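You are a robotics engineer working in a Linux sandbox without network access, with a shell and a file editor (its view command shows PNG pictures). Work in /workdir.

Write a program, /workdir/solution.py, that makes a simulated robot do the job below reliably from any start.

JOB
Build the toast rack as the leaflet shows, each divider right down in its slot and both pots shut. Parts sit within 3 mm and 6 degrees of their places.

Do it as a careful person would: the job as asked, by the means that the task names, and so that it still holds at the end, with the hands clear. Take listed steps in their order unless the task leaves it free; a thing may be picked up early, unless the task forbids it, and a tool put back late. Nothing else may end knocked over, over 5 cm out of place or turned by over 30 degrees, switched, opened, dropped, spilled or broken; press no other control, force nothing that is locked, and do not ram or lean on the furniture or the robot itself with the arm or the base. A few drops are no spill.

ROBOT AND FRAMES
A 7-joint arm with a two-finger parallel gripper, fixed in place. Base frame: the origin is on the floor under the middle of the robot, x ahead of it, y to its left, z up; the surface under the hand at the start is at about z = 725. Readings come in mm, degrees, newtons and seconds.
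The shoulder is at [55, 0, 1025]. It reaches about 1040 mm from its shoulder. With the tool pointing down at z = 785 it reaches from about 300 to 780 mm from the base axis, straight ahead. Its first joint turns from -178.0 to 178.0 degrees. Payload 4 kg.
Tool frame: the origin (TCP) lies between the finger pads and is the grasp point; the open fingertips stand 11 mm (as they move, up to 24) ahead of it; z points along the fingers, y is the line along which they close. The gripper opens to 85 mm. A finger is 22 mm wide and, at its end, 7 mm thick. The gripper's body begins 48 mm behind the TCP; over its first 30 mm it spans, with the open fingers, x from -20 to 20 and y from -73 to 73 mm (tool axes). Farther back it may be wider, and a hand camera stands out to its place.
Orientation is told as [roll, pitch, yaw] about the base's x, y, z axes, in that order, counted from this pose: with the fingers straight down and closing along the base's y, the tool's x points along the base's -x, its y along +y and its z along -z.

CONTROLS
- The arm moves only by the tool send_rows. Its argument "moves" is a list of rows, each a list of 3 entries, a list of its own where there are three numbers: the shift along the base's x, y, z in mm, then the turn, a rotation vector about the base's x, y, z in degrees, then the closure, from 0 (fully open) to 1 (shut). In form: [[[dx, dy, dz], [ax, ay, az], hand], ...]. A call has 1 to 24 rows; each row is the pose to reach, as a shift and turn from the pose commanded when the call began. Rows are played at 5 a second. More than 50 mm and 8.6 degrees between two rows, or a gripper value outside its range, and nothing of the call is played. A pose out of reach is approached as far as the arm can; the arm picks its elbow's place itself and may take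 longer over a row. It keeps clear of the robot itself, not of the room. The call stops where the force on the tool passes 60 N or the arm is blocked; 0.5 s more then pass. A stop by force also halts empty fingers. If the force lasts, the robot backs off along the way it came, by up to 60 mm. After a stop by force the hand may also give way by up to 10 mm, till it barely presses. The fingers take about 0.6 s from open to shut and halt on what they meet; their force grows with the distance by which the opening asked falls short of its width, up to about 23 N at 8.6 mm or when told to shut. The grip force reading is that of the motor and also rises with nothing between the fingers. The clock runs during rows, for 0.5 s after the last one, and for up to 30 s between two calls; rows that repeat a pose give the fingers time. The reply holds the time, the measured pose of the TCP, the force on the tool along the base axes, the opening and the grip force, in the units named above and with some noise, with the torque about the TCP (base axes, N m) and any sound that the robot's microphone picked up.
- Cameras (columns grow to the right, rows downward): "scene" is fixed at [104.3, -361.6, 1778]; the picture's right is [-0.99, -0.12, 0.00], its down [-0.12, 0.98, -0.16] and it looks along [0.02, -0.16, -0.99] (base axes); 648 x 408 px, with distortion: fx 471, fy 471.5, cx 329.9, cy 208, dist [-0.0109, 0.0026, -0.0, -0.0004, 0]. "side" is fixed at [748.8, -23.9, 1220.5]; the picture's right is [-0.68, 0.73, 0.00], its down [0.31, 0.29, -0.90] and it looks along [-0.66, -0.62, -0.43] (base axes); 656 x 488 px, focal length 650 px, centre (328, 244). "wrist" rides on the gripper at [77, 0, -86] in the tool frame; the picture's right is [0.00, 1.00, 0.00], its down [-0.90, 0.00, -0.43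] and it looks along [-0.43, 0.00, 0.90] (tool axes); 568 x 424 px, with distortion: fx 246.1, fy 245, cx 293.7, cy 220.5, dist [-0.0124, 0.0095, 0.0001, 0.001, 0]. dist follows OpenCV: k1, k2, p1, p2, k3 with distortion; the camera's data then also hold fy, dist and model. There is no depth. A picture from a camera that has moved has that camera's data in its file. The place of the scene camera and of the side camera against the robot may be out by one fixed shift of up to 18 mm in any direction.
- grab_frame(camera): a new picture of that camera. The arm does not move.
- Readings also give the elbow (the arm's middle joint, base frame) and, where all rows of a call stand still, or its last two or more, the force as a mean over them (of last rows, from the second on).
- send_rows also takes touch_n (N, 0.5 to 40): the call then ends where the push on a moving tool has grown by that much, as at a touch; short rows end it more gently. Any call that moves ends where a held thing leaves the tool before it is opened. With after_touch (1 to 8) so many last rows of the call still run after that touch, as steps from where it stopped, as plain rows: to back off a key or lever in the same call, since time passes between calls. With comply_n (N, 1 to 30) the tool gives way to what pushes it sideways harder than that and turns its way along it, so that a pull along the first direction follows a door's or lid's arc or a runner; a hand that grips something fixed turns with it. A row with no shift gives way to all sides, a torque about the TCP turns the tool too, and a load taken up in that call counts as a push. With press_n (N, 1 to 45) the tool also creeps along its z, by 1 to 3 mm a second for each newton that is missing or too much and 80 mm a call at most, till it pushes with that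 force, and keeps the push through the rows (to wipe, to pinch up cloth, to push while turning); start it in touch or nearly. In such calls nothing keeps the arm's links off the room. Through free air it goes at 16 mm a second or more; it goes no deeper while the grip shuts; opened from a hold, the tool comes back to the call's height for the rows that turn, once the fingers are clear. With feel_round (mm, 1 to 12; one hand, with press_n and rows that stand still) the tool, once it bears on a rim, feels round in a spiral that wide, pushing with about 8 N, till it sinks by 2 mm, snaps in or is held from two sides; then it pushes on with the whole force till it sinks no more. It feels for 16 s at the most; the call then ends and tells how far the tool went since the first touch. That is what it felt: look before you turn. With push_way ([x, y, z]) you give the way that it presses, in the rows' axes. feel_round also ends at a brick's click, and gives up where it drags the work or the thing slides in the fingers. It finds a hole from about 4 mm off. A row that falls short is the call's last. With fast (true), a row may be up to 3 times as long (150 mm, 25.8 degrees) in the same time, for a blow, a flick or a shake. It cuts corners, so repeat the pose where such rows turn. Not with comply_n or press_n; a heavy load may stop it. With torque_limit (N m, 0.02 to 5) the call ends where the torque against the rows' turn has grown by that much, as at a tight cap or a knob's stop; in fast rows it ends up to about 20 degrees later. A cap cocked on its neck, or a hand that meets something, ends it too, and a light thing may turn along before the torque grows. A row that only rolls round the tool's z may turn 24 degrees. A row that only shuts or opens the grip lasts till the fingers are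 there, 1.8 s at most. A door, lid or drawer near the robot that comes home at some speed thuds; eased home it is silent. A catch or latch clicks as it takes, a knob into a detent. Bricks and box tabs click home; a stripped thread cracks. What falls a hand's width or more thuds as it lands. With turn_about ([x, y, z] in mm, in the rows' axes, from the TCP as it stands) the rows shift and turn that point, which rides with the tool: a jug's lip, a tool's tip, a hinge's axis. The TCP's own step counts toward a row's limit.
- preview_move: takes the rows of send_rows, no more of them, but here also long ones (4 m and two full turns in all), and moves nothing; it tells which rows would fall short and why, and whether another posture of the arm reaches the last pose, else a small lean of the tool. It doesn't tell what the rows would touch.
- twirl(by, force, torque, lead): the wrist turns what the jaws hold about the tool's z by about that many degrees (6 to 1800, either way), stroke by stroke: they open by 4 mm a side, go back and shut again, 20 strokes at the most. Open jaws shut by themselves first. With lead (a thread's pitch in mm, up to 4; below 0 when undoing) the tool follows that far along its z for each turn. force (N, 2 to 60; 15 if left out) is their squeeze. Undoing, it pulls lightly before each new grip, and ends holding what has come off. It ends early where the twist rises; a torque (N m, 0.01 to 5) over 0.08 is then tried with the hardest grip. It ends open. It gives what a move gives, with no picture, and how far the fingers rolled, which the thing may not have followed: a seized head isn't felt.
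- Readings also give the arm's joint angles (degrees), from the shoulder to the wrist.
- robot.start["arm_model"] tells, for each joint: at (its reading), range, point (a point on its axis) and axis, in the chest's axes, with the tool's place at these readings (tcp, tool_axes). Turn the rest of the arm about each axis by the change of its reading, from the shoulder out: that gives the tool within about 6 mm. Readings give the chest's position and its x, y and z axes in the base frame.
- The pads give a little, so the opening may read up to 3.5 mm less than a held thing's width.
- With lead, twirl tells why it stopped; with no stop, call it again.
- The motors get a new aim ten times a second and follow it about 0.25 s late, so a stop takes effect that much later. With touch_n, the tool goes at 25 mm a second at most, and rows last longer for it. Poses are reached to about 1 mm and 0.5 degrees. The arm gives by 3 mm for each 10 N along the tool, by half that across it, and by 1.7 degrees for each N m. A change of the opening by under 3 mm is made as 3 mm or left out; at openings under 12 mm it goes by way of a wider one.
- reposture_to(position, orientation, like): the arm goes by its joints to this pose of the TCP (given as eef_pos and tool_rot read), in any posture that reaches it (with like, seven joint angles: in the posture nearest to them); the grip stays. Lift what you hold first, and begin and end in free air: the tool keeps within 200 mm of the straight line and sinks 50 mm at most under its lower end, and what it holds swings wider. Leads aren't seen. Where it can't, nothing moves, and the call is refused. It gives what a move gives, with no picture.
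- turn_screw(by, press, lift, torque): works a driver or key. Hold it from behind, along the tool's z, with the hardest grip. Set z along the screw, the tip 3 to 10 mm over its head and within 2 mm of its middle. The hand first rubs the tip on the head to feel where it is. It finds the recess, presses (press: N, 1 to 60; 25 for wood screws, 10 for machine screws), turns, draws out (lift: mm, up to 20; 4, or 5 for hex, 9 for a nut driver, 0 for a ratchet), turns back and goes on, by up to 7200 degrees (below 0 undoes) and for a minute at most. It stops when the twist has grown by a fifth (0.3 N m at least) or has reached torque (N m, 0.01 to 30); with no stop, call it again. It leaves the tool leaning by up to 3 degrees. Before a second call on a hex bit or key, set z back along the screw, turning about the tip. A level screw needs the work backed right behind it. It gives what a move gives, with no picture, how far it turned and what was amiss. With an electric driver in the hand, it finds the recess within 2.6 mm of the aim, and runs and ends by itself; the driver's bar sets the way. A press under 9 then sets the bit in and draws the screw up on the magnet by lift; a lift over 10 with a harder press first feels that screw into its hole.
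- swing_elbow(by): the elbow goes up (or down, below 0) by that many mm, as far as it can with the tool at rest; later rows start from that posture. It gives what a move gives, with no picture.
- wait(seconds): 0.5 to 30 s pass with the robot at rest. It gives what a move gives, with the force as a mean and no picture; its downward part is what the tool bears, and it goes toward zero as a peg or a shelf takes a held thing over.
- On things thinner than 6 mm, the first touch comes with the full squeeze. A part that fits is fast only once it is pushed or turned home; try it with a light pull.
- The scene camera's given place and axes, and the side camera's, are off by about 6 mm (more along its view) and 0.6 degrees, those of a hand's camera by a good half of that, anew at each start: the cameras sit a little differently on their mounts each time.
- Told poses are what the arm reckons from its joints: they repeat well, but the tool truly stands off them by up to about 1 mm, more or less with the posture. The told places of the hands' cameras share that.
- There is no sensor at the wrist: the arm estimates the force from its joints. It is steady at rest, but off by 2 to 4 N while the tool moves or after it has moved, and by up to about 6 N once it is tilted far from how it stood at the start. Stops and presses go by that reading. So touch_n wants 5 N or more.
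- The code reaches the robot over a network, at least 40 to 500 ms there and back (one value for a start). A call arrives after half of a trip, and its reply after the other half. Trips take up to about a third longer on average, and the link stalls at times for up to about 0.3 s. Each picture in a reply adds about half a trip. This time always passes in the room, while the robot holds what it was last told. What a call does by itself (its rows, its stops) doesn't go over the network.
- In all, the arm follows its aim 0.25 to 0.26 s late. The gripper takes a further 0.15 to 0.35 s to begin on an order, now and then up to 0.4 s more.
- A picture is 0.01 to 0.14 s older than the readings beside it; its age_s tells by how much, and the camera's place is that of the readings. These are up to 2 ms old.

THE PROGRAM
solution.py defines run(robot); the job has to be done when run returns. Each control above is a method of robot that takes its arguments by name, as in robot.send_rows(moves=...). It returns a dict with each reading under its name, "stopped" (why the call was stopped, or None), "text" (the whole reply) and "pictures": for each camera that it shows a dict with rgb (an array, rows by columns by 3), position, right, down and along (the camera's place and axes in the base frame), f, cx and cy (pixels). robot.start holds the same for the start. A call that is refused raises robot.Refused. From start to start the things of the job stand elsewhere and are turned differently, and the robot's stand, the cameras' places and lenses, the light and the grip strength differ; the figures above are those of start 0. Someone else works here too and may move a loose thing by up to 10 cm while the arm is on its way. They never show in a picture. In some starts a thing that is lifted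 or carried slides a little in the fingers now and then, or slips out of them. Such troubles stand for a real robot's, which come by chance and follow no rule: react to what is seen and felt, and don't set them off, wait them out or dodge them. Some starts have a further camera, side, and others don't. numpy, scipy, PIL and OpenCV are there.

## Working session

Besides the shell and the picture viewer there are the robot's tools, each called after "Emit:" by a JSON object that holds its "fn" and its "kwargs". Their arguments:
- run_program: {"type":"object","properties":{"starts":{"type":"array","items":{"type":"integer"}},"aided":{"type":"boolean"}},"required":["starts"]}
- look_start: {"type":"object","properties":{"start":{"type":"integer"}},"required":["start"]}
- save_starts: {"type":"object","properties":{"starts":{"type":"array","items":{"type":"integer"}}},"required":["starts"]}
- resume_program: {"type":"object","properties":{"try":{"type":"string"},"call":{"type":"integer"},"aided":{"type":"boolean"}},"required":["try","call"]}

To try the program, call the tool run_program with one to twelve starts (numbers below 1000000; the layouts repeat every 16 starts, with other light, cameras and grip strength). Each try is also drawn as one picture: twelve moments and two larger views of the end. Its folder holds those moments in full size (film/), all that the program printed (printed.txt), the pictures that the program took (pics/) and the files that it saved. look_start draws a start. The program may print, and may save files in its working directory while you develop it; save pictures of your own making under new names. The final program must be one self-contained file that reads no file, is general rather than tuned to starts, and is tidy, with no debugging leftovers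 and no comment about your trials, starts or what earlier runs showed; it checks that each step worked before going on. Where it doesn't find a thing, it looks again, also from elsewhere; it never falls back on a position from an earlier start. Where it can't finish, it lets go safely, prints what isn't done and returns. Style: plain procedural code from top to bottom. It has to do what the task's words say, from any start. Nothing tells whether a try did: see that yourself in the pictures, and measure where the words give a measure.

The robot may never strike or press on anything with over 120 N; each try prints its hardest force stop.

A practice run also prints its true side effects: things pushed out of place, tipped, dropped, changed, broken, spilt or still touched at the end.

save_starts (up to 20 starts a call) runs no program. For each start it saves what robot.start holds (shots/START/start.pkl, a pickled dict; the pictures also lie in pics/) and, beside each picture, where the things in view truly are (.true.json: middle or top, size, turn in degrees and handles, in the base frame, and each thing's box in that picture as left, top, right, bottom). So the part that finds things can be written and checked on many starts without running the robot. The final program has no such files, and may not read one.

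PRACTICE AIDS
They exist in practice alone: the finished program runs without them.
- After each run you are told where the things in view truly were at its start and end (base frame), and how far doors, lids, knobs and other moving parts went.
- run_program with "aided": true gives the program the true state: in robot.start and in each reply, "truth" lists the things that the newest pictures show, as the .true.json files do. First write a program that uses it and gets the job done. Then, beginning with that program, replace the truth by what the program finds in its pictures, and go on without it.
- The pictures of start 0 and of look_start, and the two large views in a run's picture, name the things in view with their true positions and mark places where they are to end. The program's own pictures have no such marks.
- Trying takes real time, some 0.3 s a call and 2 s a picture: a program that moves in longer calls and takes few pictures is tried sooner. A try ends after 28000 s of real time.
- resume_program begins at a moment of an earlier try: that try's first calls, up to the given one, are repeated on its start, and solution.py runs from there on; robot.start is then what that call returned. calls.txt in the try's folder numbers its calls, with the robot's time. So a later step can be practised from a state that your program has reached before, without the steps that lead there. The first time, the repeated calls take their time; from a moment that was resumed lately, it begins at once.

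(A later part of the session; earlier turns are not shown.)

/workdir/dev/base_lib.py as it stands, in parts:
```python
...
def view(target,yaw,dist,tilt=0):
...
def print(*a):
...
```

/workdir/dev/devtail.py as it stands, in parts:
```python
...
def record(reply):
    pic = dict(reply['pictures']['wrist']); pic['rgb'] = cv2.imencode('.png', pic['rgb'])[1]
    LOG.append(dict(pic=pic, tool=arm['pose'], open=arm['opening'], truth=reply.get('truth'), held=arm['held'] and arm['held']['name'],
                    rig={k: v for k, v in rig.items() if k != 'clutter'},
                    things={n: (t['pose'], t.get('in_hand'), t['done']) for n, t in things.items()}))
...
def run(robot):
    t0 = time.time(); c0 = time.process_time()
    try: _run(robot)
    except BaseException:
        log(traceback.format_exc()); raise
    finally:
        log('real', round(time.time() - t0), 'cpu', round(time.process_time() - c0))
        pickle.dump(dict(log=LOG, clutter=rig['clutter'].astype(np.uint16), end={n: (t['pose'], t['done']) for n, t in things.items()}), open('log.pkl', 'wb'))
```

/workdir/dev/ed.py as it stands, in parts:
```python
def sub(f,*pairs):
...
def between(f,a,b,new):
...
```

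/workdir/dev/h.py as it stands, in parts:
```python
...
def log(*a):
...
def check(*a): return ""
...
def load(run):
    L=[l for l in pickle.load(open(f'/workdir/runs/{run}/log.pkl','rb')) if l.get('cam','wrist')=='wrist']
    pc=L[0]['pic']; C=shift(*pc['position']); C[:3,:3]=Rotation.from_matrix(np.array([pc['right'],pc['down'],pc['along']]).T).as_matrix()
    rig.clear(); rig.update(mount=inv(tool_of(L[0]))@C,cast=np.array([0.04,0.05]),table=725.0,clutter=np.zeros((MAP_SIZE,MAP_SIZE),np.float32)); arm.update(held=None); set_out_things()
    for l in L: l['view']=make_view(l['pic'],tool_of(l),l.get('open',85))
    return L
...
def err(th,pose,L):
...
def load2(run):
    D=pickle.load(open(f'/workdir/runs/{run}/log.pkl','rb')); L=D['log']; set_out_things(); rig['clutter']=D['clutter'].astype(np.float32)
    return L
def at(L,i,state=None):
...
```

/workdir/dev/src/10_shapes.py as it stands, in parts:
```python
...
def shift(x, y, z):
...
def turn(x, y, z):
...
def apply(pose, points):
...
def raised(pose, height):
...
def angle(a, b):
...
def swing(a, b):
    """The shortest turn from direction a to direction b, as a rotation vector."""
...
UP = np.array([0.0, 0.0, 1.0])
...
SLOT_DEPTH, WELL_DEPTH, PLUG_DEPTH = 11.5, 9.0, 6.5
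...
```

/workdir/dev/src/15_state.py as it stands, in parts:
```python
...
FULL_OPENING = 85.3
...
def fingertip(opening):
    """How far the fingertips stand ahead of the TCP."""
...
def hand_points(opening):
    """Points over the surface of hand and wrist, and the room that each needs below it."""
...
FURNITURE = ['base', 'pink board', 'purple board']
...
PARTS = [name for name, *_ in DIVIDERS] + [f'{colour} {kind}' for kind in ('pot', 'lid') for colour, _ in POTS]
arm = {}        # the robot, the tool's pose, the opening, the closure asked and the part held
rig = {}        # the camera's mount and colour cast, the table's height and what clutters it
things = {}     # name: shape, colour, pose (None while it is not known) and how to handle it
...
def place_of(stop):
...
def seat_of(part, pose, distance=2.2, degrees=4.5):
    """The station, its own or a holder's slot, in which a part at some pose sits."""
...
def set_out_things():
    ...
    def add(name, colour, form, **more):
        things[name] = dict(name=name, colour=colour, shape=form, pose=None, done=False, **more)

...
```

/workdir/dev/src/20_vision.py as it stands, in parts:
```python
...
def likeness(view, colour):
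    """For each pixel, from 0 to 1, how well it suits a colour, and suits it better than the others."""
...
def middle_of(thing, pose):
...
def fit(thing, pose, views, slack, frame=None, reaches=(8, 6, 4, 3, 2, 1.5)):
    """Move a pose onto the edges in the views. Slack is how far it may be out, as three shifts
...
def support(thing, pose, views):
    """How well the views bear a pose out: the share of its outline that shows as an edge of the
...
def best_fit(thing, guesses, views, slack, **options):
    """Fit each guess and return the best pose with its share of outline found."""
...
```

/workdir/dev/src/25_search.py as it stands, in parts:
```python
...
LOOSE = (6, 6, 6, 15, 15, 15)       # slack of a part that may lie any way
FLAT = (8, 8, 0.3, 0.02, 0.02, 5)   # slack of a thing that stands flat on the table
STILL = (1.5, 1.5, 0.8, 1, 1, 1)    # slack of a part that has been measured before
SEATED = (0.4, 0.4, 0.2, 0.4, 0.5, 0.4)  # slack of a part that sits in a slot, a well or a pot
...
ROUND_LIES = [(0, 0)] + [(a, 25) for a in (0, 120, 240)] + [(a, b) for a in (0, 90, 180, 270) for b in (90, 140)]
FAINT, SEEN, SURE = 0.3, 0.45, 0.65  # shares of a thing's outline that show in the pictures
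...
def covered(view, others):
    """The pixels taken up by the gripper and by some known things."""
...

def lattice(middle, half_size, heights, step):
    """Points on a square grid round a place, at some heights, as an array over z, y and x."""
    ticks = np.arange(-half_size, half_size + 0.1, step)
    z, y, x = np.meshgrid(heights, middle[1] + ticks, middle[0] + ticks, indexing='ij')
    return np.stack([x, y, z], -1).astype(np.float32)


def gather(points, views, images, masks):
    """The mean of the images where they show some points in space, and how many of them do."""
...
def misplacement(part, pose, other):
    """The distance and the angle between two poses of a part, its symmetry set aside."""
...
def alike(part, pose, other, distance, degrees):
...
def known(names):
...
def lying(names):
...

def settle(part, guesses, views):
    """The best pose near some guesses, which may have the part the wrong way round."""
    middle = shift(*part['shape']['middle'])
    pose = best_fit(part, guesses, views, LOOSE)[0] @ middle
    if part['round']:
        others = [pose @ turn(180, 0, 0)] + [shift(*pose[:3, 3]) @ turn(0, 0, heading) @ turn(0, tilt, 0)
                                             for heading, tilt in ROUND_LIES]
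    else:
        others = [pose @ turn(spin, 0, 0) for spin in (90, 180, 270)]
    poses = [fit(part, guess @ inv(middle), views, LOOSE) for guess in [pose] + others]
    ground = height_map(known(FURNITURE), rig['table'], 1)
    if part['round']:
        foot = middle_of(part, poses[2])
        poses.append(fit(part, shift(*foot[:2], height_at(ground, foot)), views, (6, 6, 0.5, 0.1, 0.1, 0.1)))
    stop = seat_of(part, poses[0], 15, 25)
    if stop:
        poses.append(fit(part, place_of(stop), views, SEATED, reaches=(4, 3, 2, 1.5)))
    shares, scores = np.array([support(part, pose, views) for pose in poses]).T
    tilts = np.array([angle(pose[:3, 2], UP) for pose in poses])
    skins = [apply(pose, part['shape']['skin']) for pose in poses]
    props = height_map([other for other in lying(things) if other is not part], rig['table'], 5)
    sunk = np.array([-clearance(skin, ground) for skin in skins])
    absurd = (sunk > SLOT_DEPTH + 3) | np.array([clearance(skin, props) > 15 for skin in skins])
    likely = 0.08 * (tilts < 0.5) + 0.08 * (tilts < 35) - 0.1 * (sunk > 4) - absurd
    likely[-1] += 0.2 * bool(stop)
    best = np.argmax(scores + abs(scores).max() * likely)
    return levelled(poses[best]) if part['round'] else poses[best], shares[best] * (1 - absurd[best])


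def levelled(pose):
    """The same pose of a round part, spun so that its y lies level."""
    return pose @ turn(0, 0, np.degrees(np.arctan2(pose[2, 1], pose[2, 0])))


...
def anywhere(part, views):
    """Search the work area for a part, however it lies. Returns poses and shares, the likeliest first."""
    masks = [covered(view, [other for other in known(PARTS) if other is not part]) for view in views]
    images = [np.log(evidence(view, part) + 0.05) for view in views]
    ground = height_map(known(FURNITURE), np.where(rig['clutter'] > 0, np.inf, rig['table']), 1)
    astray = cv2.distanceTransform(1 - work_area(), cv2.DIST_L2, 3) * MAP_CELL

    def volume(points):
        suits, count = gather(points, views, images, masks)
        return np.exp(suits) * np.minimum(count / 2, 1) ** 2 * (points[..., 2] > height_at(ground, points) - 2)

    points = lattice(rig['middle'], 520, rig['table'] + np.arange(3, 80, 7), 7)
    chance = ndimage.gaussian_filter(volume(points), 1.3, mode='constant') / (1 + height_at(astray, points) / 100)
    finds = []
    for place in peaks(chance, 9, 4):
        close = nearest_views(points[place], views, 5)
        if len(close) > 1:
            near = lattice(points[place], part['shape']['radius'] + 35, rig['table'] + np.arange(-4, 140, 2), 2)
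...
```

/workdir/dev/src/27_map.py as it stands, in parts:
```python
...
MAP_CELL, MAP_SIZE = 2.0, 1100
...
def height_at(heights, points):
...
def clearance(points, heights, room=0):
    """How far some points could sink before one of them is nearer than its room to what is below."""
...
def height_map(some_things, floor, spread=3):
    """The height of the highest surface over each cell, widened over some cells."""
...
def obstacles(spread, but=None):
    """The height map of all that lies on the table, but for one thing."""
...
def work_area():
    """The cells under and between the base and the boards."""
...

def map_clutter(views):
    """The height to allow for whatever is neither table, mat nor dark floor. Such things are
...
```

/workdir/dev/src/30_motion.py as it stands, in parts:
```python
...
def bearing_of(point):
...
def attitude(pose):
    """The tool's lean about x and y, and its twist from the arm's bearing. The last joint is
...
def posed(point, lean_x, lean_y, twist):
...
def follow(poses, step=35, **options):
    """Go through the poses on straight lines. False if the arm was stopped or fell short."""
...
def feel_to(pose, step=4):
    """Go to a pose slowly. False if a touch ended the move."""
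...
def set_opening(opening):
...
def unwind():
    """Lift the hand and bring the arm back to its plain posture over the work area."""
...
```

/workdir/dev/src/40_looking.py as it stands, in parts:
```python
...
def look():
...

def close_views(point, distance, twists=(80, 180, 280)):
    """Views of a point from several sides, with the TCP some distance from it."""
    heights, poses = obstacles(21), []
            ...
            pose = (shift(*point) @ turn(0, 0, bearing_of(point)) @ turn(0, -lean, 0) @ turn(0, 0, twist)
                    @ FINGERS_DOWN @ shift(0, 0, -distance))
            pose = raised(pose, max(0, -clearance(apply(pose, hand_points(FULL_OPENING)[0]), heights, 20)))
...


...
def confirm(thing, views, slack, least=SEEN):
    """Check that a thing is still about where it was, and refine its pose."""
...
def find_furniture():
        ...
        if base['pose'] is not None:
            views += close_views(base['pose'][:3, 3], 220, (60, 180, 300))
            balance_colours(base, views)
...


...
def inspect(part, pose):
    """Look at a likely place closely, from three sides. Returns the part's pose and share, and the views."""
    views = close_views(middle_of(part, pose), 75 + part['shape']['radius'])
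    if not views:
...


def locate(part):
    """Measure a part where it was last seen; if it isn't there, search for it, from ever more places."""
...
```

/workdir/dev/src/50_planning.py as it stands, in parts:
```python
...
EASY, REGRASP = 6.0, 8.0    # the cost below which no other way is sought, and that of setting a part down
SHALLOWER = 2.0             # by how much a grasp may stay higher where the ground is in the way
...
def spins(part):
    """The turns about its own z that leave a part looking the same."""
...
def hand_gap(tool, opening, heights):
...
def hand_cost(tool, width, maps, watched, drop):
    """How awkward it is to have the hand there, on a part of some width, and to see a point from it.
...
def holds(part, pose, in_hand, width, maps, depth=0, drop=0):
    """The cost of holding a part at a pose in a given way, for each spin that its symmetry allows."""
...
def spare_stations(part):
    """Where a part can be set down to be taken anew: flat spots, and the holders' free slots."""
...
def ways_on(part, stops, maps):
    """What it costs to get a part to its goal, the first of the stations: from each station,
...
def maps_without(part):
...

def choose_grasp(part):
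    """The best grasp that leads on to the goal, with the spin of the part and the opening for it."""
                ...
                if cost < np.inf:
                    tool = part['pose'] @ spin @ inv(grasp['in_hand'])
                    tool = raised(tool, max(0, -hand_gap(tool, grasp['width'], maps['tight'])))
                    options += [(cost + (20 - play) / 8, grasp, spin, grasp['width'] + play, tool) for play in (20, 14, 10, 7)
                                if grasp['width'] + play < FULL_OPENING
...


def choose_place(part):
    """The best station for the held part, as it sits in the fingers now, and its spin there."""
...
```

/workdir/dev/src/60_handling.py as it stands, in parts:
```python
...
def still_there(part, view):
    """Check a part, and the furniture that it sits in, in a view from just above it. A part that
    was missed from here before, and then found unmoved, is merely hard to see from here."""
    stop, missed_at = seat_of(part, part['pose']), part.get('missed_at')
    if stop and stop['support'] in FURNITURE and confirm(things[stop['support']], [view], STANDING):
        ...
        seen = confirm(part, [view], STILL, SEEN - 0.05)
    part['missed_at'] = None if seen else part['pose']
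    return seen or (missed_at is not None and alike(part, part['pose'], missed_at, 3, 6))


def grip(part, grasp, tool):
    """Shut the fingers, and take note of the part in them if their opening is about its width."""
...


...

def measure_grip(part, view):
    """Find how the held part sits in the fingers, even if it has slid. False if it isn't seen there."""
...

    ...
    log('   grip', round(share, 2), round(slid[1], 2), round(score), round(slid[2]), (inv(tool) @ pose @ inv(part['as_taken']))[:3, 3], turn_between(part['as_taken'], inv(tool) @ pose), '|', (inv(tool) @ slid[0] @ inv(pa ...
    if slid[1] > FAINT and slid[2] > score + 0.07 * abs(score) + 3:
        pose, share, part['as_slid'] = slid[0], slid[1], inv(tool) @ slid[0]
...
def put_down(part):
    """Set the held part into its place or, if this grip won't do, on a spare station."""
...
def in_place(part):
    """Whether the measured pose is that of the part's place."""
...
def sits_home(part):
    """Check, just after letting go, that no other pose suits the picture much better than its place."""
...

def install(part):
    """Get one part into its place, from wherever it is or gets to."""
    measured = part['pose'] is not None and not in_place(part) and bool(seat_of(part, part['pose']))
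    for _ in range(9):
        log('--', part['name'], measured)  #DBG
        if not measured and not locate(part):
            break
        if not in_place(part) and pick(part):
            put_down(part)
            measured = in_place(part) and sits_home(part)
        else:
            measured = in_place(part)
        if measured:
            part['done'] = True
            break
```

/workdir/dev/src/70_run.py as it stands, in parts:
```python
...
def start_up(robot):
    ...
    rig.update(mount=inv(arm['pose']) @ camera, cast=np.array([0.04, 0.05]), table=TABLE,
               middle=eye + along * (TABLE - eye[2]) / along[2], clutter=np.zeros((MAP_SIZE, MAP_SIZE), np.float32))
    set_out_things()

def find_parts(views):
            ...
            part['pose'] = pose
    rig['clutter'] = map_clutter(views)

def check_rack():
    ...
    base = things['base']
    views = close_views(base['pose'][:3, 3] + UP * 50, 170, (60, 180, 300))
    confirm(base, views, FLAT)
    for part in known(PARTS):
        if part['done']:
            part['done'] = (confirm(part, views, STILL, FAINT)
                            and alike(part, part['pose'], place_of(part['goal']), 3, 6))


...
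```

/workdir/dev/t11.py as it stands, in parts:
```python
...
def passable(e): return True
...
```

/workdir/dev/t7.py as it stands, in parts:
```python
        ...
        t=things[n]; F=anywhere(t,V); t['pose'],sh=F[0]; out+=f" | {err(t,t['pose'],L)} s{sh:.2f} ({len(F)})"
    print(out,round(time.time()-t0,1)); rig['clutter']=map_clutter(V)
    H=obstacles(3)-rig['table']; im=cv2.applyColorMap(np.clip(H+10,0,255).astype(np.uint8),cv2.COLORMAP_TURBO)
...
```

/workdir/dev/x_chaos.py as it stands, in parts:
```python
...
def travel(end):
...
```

```bash
cd /workdir/dev; python - <<'E'
from ed import *
# --- searching
between('25_search.py','def settle(','def levelled(','''def laid_down(part, pose, ground):
    """The nearest pose with a round part standing on, or a divider lying flat on, what is below its middle."""
    middle = middle_of(part, pose)
    axis = pose[:3, 2] if part['round'] else pose[:3, 0] * np.sign(pose[2, 0])
    pose = shift(*middle) @ turn(*swing(axis, UP)) @ shift(*-middle) @ pose
    return raised(pose, height_at(ground, middle) - apply(pose, part['shape']['faces'])[..., 2].min())


def settle(part, guesses, views):
    """The best pose near some guesses, which may have the part the wrong way round, and its share.
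    Lying flat and sitting in a station are likelier than other poses; sinking in and floating are absurd."""
    middle = shift(*part['shape']['middle'])
    pose = best_fit(part, guesses, views, LOOSE)[0] @ middle
    if part['round']:
        others = [pose @ turn(180, 0, 0)] + [shift(*pose[:3, 3]) @ turn(0, 0, heading) @ turn(0, tilt, 0)
                                             for heading, tilt in ROUND_LIES]
    else:
        others = [pose @ turn(spin, 0, 0) for spin in (90, 180, 270)]
    poses = [fit(part, guess @ inv(middle), views, LOOSE) for guess in [pose] + others]
    ground = height_map(known(FURNITURE), rig['table'], 1)
    best = poses[2] if part['round'] else max(poses, key=lambda pose: support(part, pose, views)[1])
    poses.append(fit(part, laid_down(part, best, ground), views, RESTING, shift(*middle_of(part, best))))
    likely = [0.08 * (part['round'] and pose[2, 2] > 0.8) for pose in poses]
    likely[-1] += 0.1
    stop = seat_of(part, poses[0], 15, 25)
    if stop:
        poses.append(fit(part, place_of(stop), views, SEATED, reaches=(4, 3, 2, 1.5)))
        likely.append(0.35)
    shares, scores = np.array([support(part, pose, views) for pose in poses]).T
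    skins = [apply(pose, part['shape']['skin']) for pose in poses]
    props = height_map([other for other in lying(things) if other is not part], rig['table'], 5)
    sunk = np.array([-clearance(skin, ground) for skin in skins])
    absurd = (sunk > SLOT_DEPTH + 3) | np.array([clearance(skin, props) > 15 for skin in skins])
    best = np.argmax(scores + abs(scores).max() * (likely - 0.1 * (sunk > 4) - absurd))
    return levelled(poses[best]) if part['round'] else poses[best], shares[best] * (1 - absurd[best])


''')
sub('25_search.py',"STILL = (1.5,","RESTING = (6, 6, 0.5, 0.1, 0.1, 10)  # slack of a part that rests on a flat surface\nSTILL = (1.5,",
"""    masks = [covered(view, [other for other in known(PARTS) if other is not part]) for view in views]
""","""    others = [other for other in known(PARTS) if other is not part]
    masks = [covered(view, others) | off_table(view) for view in views]
""","def lattice(","""def off_table(view):
    \"\"\"The pixels that look past the table's edge.\"\"\"
    picture, camera = view['picture'], view['tool'] @ rig['mount']
    v, u = np.indices(view['light'].shape)
    rays = np.dstack([u - picture['cx'], v - picture['cy'], np.full(u.shape, picture['f'])]) @ camera[:3, :3].T
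    lengths = (rig['table'] - camera[2, 3]) / np.minimum(rays[..., 2:], -1)
    return 1 - height_at(rig['table top'], camera[:3, 3] + lengths * rays)


def lattice(""")
between('27_map.py','def map_clutter(',None,'''def map_table(views):
    """The cells of the table top, and the height to allow on it for whatever is neither wood, mat nor dark
    floor. Such things are taken to be as high as a beaker, and large ones to rise like the leaning leaflet."""
    cell = 3 * MAP_CELL
    points = lattice((0, 0), MAP_CELL * MAP_SIZE / 2, [rig['table']], cell)[0]
    masks = [covered(view, known(things)) for view in views]
    wood, count = gather(points, views, [likeness(view, 'table') for view in views], masks)
    mat = gather(points, views, [likeness(view, 'mat') for view in views], masks)[0]
    ours = height_at(height_map(known(things), work_area(), 15), points) > 0
    patches = ndimage.label(ndimage.binary_opening(wood > 0.5, iterations=2) | ours)[0]
    top = np.isin(patches, patches[ours]) & (patches > 0) & ~ours
    extent = cv2.fillConvexPoly(np.zeros(top.shape, np.uint8), cv2.convexHull(np.argwhere(top)[:, ::-1]), 1) > 0
    taken = ndimage.binary_opening(extent & ~ours & (count > 0) & (wood + mat < 0.4), iterations=2)
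    bright = gather(points, views, [view['rgb'].mean(2) for view in views], masks)[0]
    blots, number = ndimage.label(taken)
    taken &= (ndimage.mean(bright, blots, range(number + 1)) > 0.45 * np.median(bright[top]))[blots]
    taken = ndimage.binary_closing(taken, iterations=4) & ~ours
    depth = ndimage.distance_transform_edt(taken | ~extent) * cell
    heights = (taken * np.clip(1.75 * depth, 95, 280)).astype(np.float32)
    return [cv2.resize(chart, (MAP_SIZE, MAP_SIZE), interpolation=cv2.INTER_NEAREST)
            for chart in ((extent | ours).astype(np.uint8), heights)]
''')
sub('70_run.py',"    rig['clutter'] = map_clutter(views)","    rig['table top'], rig['clutter'] = map_table(views)",
""", clutter=np.zeros((MAP_SIZE, MAP_SIZE), np.float32))
""",""")
    rig['table top'], rig['clutter'] = np.ones((MAP_SIZE, MAP_SIZE), np.uint8), np.zeros((MAP_SIZE, MAP_SIZE))
""","""    views = close_views(base['pose'][:3, 3] + UP * 50, 170, (60, 180, 300))
    confirm(base, views, FLAT)
    for part in known(PARTS):
        if part['done']:
            part['done'] = (confirm(part, views, STILL, FAINT)
                            and alike(part, part['pose'], place_of(part['goal']), 3, 6))
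""","""    views = close_views(base['pose'][:3, 3] + UP * 40, 140, 140, (60, 180, 300))
    confirm(base, views, FLAT)
    for part in known(PARTS):
        if part['done']:
            pose, share = settle(part, [part['pose']], views)
            log('   check', part['name'], round(share, 2), np.array(misplacement(part, pose, place_of(part['goal']))), check(part, pose))  #DBG
            part['done'] = share > FAINT and alike(part, pose, place_of(part['goal']), 3, 6)
""")
sub('40_looking.py',"def close_views(point, distance, twists=(80, 180, 280)):\n    \"\"\"Views of a point from several sides, with the TCP some distance from it.\"\"\"",
"def close_views(point, distance, aside, twists=(80, 180, 280)):\n    \"\"\"Views of a point from several sides, with the TCP some distance over it and somewhat aside.\"\"\"",
"shift(0, 0, -distance))","shift(0, aside, -distance))","close_views(base['pose'][:3, 3], 220, (60, 180, 300))","close_views(base['pose'][:3, 3], 220, 0, (60, 180, 300))",
"75 + part['shape']['radius'])","70 + part['shape']['radius'], 90)")
# --- planning
between('50_planning.py','def choose_grasp(','def choose_place(','''def grasp_pose(part, grasp, spin, maps):
    """The tool's pose for a grasp, higher if the fingertips would meet the ground."""
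    tool = part['pose'] @ spin @ inv(grasp['in_hand'])
    return raised(tool, max(0, -hand_gap(tool, grasp['width'], maps['tight'])))


def choose_grasp(part, maps):
    """The best grasp that leads on to the goal, with the spin of the part and the opening for it."""
    with_part = obstacles(3)
    depth = max(0, -clearance(part['pose'][None, :3, 3], maps['tight']))
    for spare in (False, True):
        from_grasp = ways_on(part, [part['goal']] + (spare_stations(part) if spare else []), maps)[1]
        options = []
        for grasp, onward in zip(part['grasps'], from_grasp):
            costs = onward + holds(part, part['pose'], grasp['in_hand'], grasp['width'], maps, depth, SHALLOWER)
            for cost, spin in zip(costs, spins(part)):
                if cost < np.inf:
                    tool = grasp_pose(part, grasp, spin, maps)
                    plays = [play for play in (7, 10, 14, 20) if grasp['width'] + play < FULL_OPENING
                             and hand_gap(tool, grasp['width'] + play, with_part) > -0.1]
                    if plays:
                        options.append((cost + (20 - plays[-1]) / 8, grasp, spin, grasp['width'] + plays[-1], tool))
        options.sort(key=lambda option: option[0])
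        log('   grasps', part['name'], spare, len(options), np.array([o[0] for o in options[:4]]))  #DBG
        for cost, grasp, spin, opening, tool in options[:12]:
            if (spare or cost < EASY) and passable(tool):
                log('   grasp', round(cost, 1), [g is grasp for g in part['grasps']].index(True), attitude(tool), opening)  #DBG
                return grasp, spin, opening
    return None


def choose_drag(part, maps):
    """The tool's poses for drawing a part toward more room with the shut fingertips: on it, and at the end."""
    skin, middle = apply(part['pose'], part['shape']['skin']), middle_of(part, part['pose'])
    top = skin[np.argmax(skin[:, 2] - 2 * norm((skin - middle)[:, :2], axis=1))]
    crowding = cv2.blur(maps['tight'] + 100 * (1 - rig['table top']), (71, 71))
    options = []
    for heading in range(0, 360, 30):
        way = apply(turn(0, 0, heading), np.array([35.0, 0, 0]))
        bumps = [np.mean(height_at(maps['tight'], skin + share * way) > skin[:, 2] + 3) for share in (0.3, 0.6, 1)]
        cost = (60 * np.mean(bumps) + height_at(crowding, middle + way) / 2 + norm(middle + way - rig['middle']) / 25
                + 6 * part['drags'].count(heading))
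        for lean in (0, 15, 30, 45):
            for twist in range(60, 301, 30):
                tool = posed(top, *apply(turn(0, 0, bearing_of(top)), np.array([0, -lean, 0]))[:2], twist)
                tool = tool @ shift(0, 0, -fingertip(0))
                ends = [tool, shift(*way) @ tool]
                options.append((cost + max(hand_cost(end, 0, maps, top + UP, 0) for end in ends), heading, ends))
    for cost, heading, ends in sorted(options, key=lambda option: option[0])[:12]:
        if cost < np.inf and passable(ends[0]):
            part['drags'].append(heading)
            log('   drag', round(cost, 1), heading, top, attitude(ends[0]))  #DBG
            return ends
    return None


def goal_is_clear(part, maps):
    """Whether no stray part lies in a part's place, and the hand can get there with some grasp."""
    strays = height_map([other for other in lying(PARTS) if other is not part and not other['done']], 0)
    return (clearance(apply(place_of(part['goal']), part['shape']['skin']), strays) > 0
            and ways_on(part, [part['goal']], maps)[1].min() < np.inf)


''')
sub('15_state.py',"pose=None, done=False, **more)","pose=None, done=False, drags=[], missed_at=None, **more)")
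sub('60_handling.py',"part.get('missed_at')","part['missed_at']","score + 0.07 * abs(score) + 3","score + 0.08 * abs(score) + 5")
between('60_handling.py','def grip(','def measure_grip(','''def grip(part, grasp, spin):
    """Shut the fingers, and take note of the part in them if their opening is about its width."""
    slip = (inv(arm['pose']) @ part['pose'] @ spin @ inv(grasp['in_hand']))[:3, 3]
    set_opening(0)
    log('   gripped', arm['opening'], grasp['width'], slip)  #DBG
    if -3.5 < arm['opening'] - grasp['width'] < 6.5:
        in_hand = shift(slip[0], 0, slip[2]) @ grasp['in_hand']
        part.update(in_hand=in_hand, as_taken=in_hand, as_slid=in_hand, done=False)
        arm['held'] = part
    return arm['held'] is part


def drag(part, maps):
    """Draw a part that can't be grasped where it lies a little way along; one that stands topples."""
    ends = None if seat_of(part, part['pose']) else choose_drag(part, maps)
    if ends is None:
        unwind()
        return
    set_opening(0)
    if travel(raised(ends[0], 20)):
        feel_to(raised(ends[0], -8), 2)
        follow([shift(*(ends[1] - ends[0])[:3, 3]) @ arm['pose']], 4, touch_n=20)
    follow([raised(arm['pose'], 45)], 15)


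def pick(part, maps):
    """Take a part from where it lies. False if it has moved, the fingers miss it, or there is no grasp."""
    choice = choose_grasp(part, maps)
    if choice is None:
        drag(part, maps)
        return False
    grasp, spin, opening = choice
    set_opening(opening)
    tool = grasp_pose(part, grasp, spin, maps)
    crest = apply(part['pose'], part['shape']['edges'][:, 0])[:, 2].max()
    hover = np.clip(crest + 8 - apply(tool, hand_points(round(opening))[0])[:, 2].min(), 25, 45)
    if not travel(raised(tool, hover)):
        grasp['cost'] += 2
    elif still_there(part, look()):
        tool = part['pose'] @ spin @ inv(grasp['in_hand'])
        tool = raised(tool, np.clip(-hand_gap(tool, grasp['width'], maps['tight']), 0, SHALLOWER))
        follow([raised(tool, hover - 4)])
        feel_to(tool)
        if norm(arm['pose'][:3, 3] - tool[:3, 3]) < 3 and grip(part, grasp, spin):
            follow([raised(arm['pose'], SLOT_DEPTH + 5)], 6)
            return True
        grasp['cost'] += 2
        set_opening(opening)
    follow([raised(arm['pose'], 45)], 15)
    return False


''')
sub('60_handling.py',"""        tool = part['pose'] @ spin @ inv(grasp['in_hand'])
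        tool = raised(tool, np.clip(-hand_gap(tool, grasp['width'], maps['tight']), 0, SHALLOWER))
""","""        tool = grasp_pose(part, grasp, spin, maps)
""")
sub('50_planning.py',"    return raised(tool, max(0, -hand_gap(tool, grasp['width'], maps['tight'])))","    return raised(tool, np.clip(-hand_gap(tool, grasp['width'], maps['tight']), 0, SHALLOWER))")
between('60_handling.py','def install(',None,'''def install(part):
    """Get one part into its place, from wherever it is or gets to."""
    measured = part['pose'] is not None and not in_place(part) and bool(seat_of(part, part['pose']))
    for _ in range(12):
        log('--', part['name'], measured)  #DBG
        if not measured and not locate(part):
            return
        measured, maps = False, maps_without(part)
        if in_place(part):
            part['done'] = True
        elif not goal_is_clear(part, maps):
            log('   blocked')  #DBG
            return
        elif pick(part, maps):
            put_down(part)
            part['done'] = in_place(part) and sits_home(part)
        if part['done']:
            return
''')
E
sed -i "s/if k != 'clutter'}/if k not in ('clutter', 'table top')}/; s/clutter=rig\['clutter'\].astype(np.uint16), /clutter=rig['clutter'].astype(np.uint16), top=rig['table top'], /" devtail.py
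sed -i "s/rig\['clutter'\]=D\['clutter'\].astype(np.float32)/rig['clutter']=D['clutter'].astype(np.float32); rig['table top']=D.get('top',np.ones((MAP_SIZE,MAP_SIZE),np.uint8))/; s/clutter=np.zeros((MAP_SIZE,MAP_SIZE),np.float32)); arm/clutter=np.zeros((MAP_SIZE,MAP_SIZE),np.float32)); rig['table top']=np.ones((MAP_SIZE,MAP_SIZE),np.uint8); arm/" h.py
sed -i "s/rig\['clutter'\]=map_clutter(V)/rig['table top'],rig['clutter']=map_table(V)/" t7.py
cat > t13.py <<'E'
from h import *
import re
# replay: surveys after drops (anywhere), inspections (settle), final checks
for run in sys.argv[1:]:
    L=load2(run); T=open(f'/workdir/runs/{run}/dbg.txt').read()
    V=[at(L,i,9) for i in range(9)]; rig['table top']=map_table(V)[0]; out=''
    for m in re.finditer(r'\[(\d+)\]    abandon (.*) 0.0',T):
        i=int(m[1]); p=things[m[2]]; V=[at(L,k,i+1) for k in range(i+1,i+7)]; p['pose']=None
        F=anywhere(p,V); out+=f" |{i} {p['name'][:10]}: "+', '.join(f"{err(p,q,L[i+1:i+7])} s{s:.2f}" for q,s in F[:3])
    print(run,out); out='   inspect'; last=None
    for m in re.finditer(r'\[(\d+)\]    inspect (.*?) \[(.*?)\] \[(.*?)\] (\S+) <\[(.*?)\]',T):
        i=int(m[1]); p=things[m[2]]; c=np.array(m[3].split(),float)
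        if p['round'] or float(m[5])<.55 or (last is not None and norm(c-last)<3) or i+1>=len(L): continue
        last=c; V=[at(L,k,i+1) for k in range(i-2,i+1)]
        if p['pose'] is None or norm(middle_of(p,p['pose'])-c)>1: continue
        q,s=settle(p,[p['pose']],V); out+=f" |{i} {err(p,q,L[i-2:i+1])} x{angle(q[:3,0],UP):.0f} s{s:.2f}"
    print(out); out='   final'; V=[at(L,k,len(L)-1) for k in range(len(L)-3,len(L))]; confirm(things['base'],V,FLAT)
    for p in known(PARTS):
        if p['done']: q,s=settle(p,[p['pose']],V); d,a=misplacement(p,q,place_of(p['goal'])); out+=f" | {d:.1f} {a:.0f} s{s:.2f}"
    print(out,flush=True)
E
export OMP_NUM_THREADS=1 OPENBLAS_NUM_THREADS=1; time (python t13.py 014_start{0,3,6,7} > /tmp/a 2>&1 & python t13.py 014_start{8,9,10,13}; wait; cat /tmp/a)
```

```text
014_start8  |14 left tall : 3.6/y0/t2:0 s0.70, 203.7/y-5/t104:0 s0.49 |29 right tall: 2.3/y-40/t90:90 s0.80, 331.7/y76/t31:90 s0.55 |127 red lid: 2.2/t23:22 s0.77
   inspect |23 3.4/y-1/t0:0 x90 s0.74 |59 2.5/y-46/t90:90 x0 s0.76 |66 2.1/y1/t1:0 x89 s0.72 |88 3.8/y-0/t2:0 x89 s0.78
   final | 0.2 0 s0.71 | 0.3 0 s0.73 | 0.2 0 s0.71 | 0.3 0 s0.79 | 0.1 0 s0.66 | 0.4 0 s0.78 | 0.5 0 s0.75 | 5.8 177 s0.83 | 4.9 174 s0.85 | 0.6 0 s0.76 | 0.8 0 s0.66
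014_start9  |20 right tall: 301.1/y84/t94:65 s0.44, 331.7/y89/t90:65 s0.45, 310.2/y-72/t84:65 s0.42 |120 right low : 1.7/y0/t0:0 s0.82 |138 yellow pot: 1.9/t0:0 s0.71
   inspect |93 0.9/y1/t64:65 x90 s0.83 |101 1.9/y-0/t0:0 x90 s0.71 |129 0.9/y-0/t0:0 x90 s0.85
   final | 0.4 0 s0.83 | 0.1 0 s0.73 | 0.3 0 s0.73 | 0.2 0 s0.82 | 0.4 0 s0.71 | 0.2 0 s0.77 | 0.6 0 s0.84 | 4.8 176 s0.84 | 4.9 172 s0.86 | 0.6 0 s0.78 | 0.6 0 s0.79
014_start10  |27 right medi: 0.3/y36/t90:90 s0.78, 376.1/y-43/t90:0 s0.14 |54 left low d: 0.9/y0/t0:0 s0.77, 180.0/y37/t108:0 s0.48 |72 yellow pot: 389.2/t0:0 s0.24
   inspect |36 0.2/y-89/t90:90 x180 s0.82 |41 0.5/y-9/t90:90 x180 s0.87 |48 0.6/y-0/t0:0 x90 s0.76 |63 1.0/y0/t0:0 x90 s0.73
   final | 0.3 0 s0.70 | 0.3 0 s0.80 | 0.1 0 s0.74 | 0.2 0 s0.86 | 0.1 0 s0.82 | 0.2 0 s0.81 | 0.3 0 s0.74 | 5.9 179 s0.79 | 5.6 172 s0.77 | 0.2 0 s0.61 | 0.8 0 s0.65
014_start13  |14 left tall : 0.5/y-0/t90:90 s0.88, 254.0/y7/t88:5 s0.53 |55 right medi: 1.4/y4/t100:102 s0.80 |96 right low : 1.0/y-0/t1:0 s0.83, 366.6/y20/t90:0 s0.39, 344.6/y-3/t31:0 s0.53
   inspect |23 1.2/y-3/t90:90 x10 s0.77 |64 0.7/y-2/t103:102 x163 s0.82 |84 0.5/y2/t90:90 x180 s0.92 |105 0.7/y-0/t0:0 x90 s0.82 |147 0.6/y-4/t90:90 x10 s0.77
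   final | 0.3 0 s0.80 | 0.3 0 s0.86 | 0.2 0 s0.86 | 0.5 0 s0.83 | 0.1 0 s0.90 | 0.1 1 s0.85 | 4.9 177 s0.82 | 5.0 179 s0.77 | 0.3 0 s0.74 | 1.1 0 s0.81
014_start0  |10 handle: 0.9/y0/t0:0 s0.72 |33 left mediu: 0.5/y-1/t179:180 s0.79 |70 right medi: 0.9/y1/t1:0 s0.84 |109 red pot: 1.0/t0:0 s0.70
   inspect |19 1.0/y0/t0:0 x90 s0.69 |42 1.1/y-1/t180:180 x90 s0.73 |62 0.7/y-0/t180:180 x90 s0.75 |79 0.6/y0/t0:0 x90 s0.85 |88 0.4/y0/t0:0 x90 s0.90
   final | 0.7 0 s0.72 | 0.2 0 s0.73 | 0.6 0 s0.72 | 7.8 176 s0.69 | 0.6 0 s0.82 | 0.3 0 s0.77 | 0.0 0 s0.73 | 5.1 175 s0.80 | 4.2 174 s0.86 | 0.6 0 s0.70 | 0.3 0 s0.66
014_start3  |10 handle: 2.0/y-0/t0:0 s0.84 |21 left tall : 0.9/y71/t90:90 s0.78, 169.8/y-11/t89:0 s0.45, 180.6/y-47/t90:0 s0.23 |58 left mediu: 2.5/y-0/t1:0 s0.91, 106.4/y60/t90:0 s0.20, 127.1/y14/t90:0 s0.36 |224 yellow pot: 0.9/t0:0 s0.81
   inspect |19 1.7/y-0/t0:0 x90 s0.80 |30 0.7/y-90/t90:90 x180 s0.84 |67 1.2/y-0/t0:0 x90 s0.86 |355 1.8/y-30/t90:90 x180 s0.82 |360 1.1/y45/t90:90 x180 s0.91 |366 1.9/y-0/t1:1 x89 s0.84
   final | 0.8 0 s0.76 | 0.5 1 s0.74 | 0.6 0 s0.76 | 0.5 1 s0.83 | 0.8 0 s0.70 | 0.6 0 s0.86 | 0.2 0 s0.77 | 5.2 175 s0.76 | 5.2 172 s0.83 | 1.0 0 s0.65 | 0.9 0 s0.74
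014_start6  |14 left tall : 0.5/y7/t99:97 s0.79, 151.5/y-2/t169:0 s0.39, 155.5/y-28/t78:0 s0.37 |63 right tall: 0.7/y1/t77:77 s0.76, 316.3/y-42/t90:77 s0.35, 354.9/y-81/t62:77 s0.36 |107 left low d: 1.7/y0/t97:96 s0.81, 286.8/y67/t166:0 s0.00
   inspect |38 1.7/y18/t99:97 x171 s0.79 |43 0.5/y-48/t90:90 x180 s0.82 |72 0.5/y1/t76:77 x143 s0.81 |76 0.4/y33/t90:90 x180 s0.80 |105 0.8/y-0/t0:0 x90 s0.77 |116 1.2/y0/t97:96 x90 s0.85 |125 0.6/y-0/t0:0 x90 s0.90 |168 0.4/y54/t90:90 x180 s0.82 |195 1.0/y-26/t90:90 x180 s0.78 |208 0.5/y51/t90:90 x180 s0.81
   final | 0.1 0 s0.69 | 0.3 0 s0.75 | 0.2 1 s0.79 | 0.2 0 s0.80 | 0.1 0 s0.77 | 0.2 0 s0.80 | 4.4 174 s0.72 | 4.2 174 s0.76 | 0.9 0 s0.68 | 0.9 0 s0.69
014_start7  |27 left mediu: 0.7/y0/t0:0 s0.79, 202.9/y-58/t85:0 s0.17, 155.3/y-86/t39:0 s0.17 |59 yellow pot: 1.6/t0:0 s0.59 |98 red lid: 1.0/t0:0 s0.65
   inspect |21 0.5/y-0/t0:0 x90 s0.79 |36 0.9/y0/t0:0 x90 s0.84
   final | 0.1 0 s0.74 | 0.3 0 s0.82 | 0.2 0 s0.78 | 0.2 0 s0.81 | 0.1 0 s0.85 | 0.4 0 s0.74 | 0.2 0 s0.86 | 4.7 172 s0.78 | 4.7 178 s0.70 | 0.6 0 s0.66 | 0.6 0 s0.66
real	2m58.184s
user	5m20.336s
sys	0m7.988s
```

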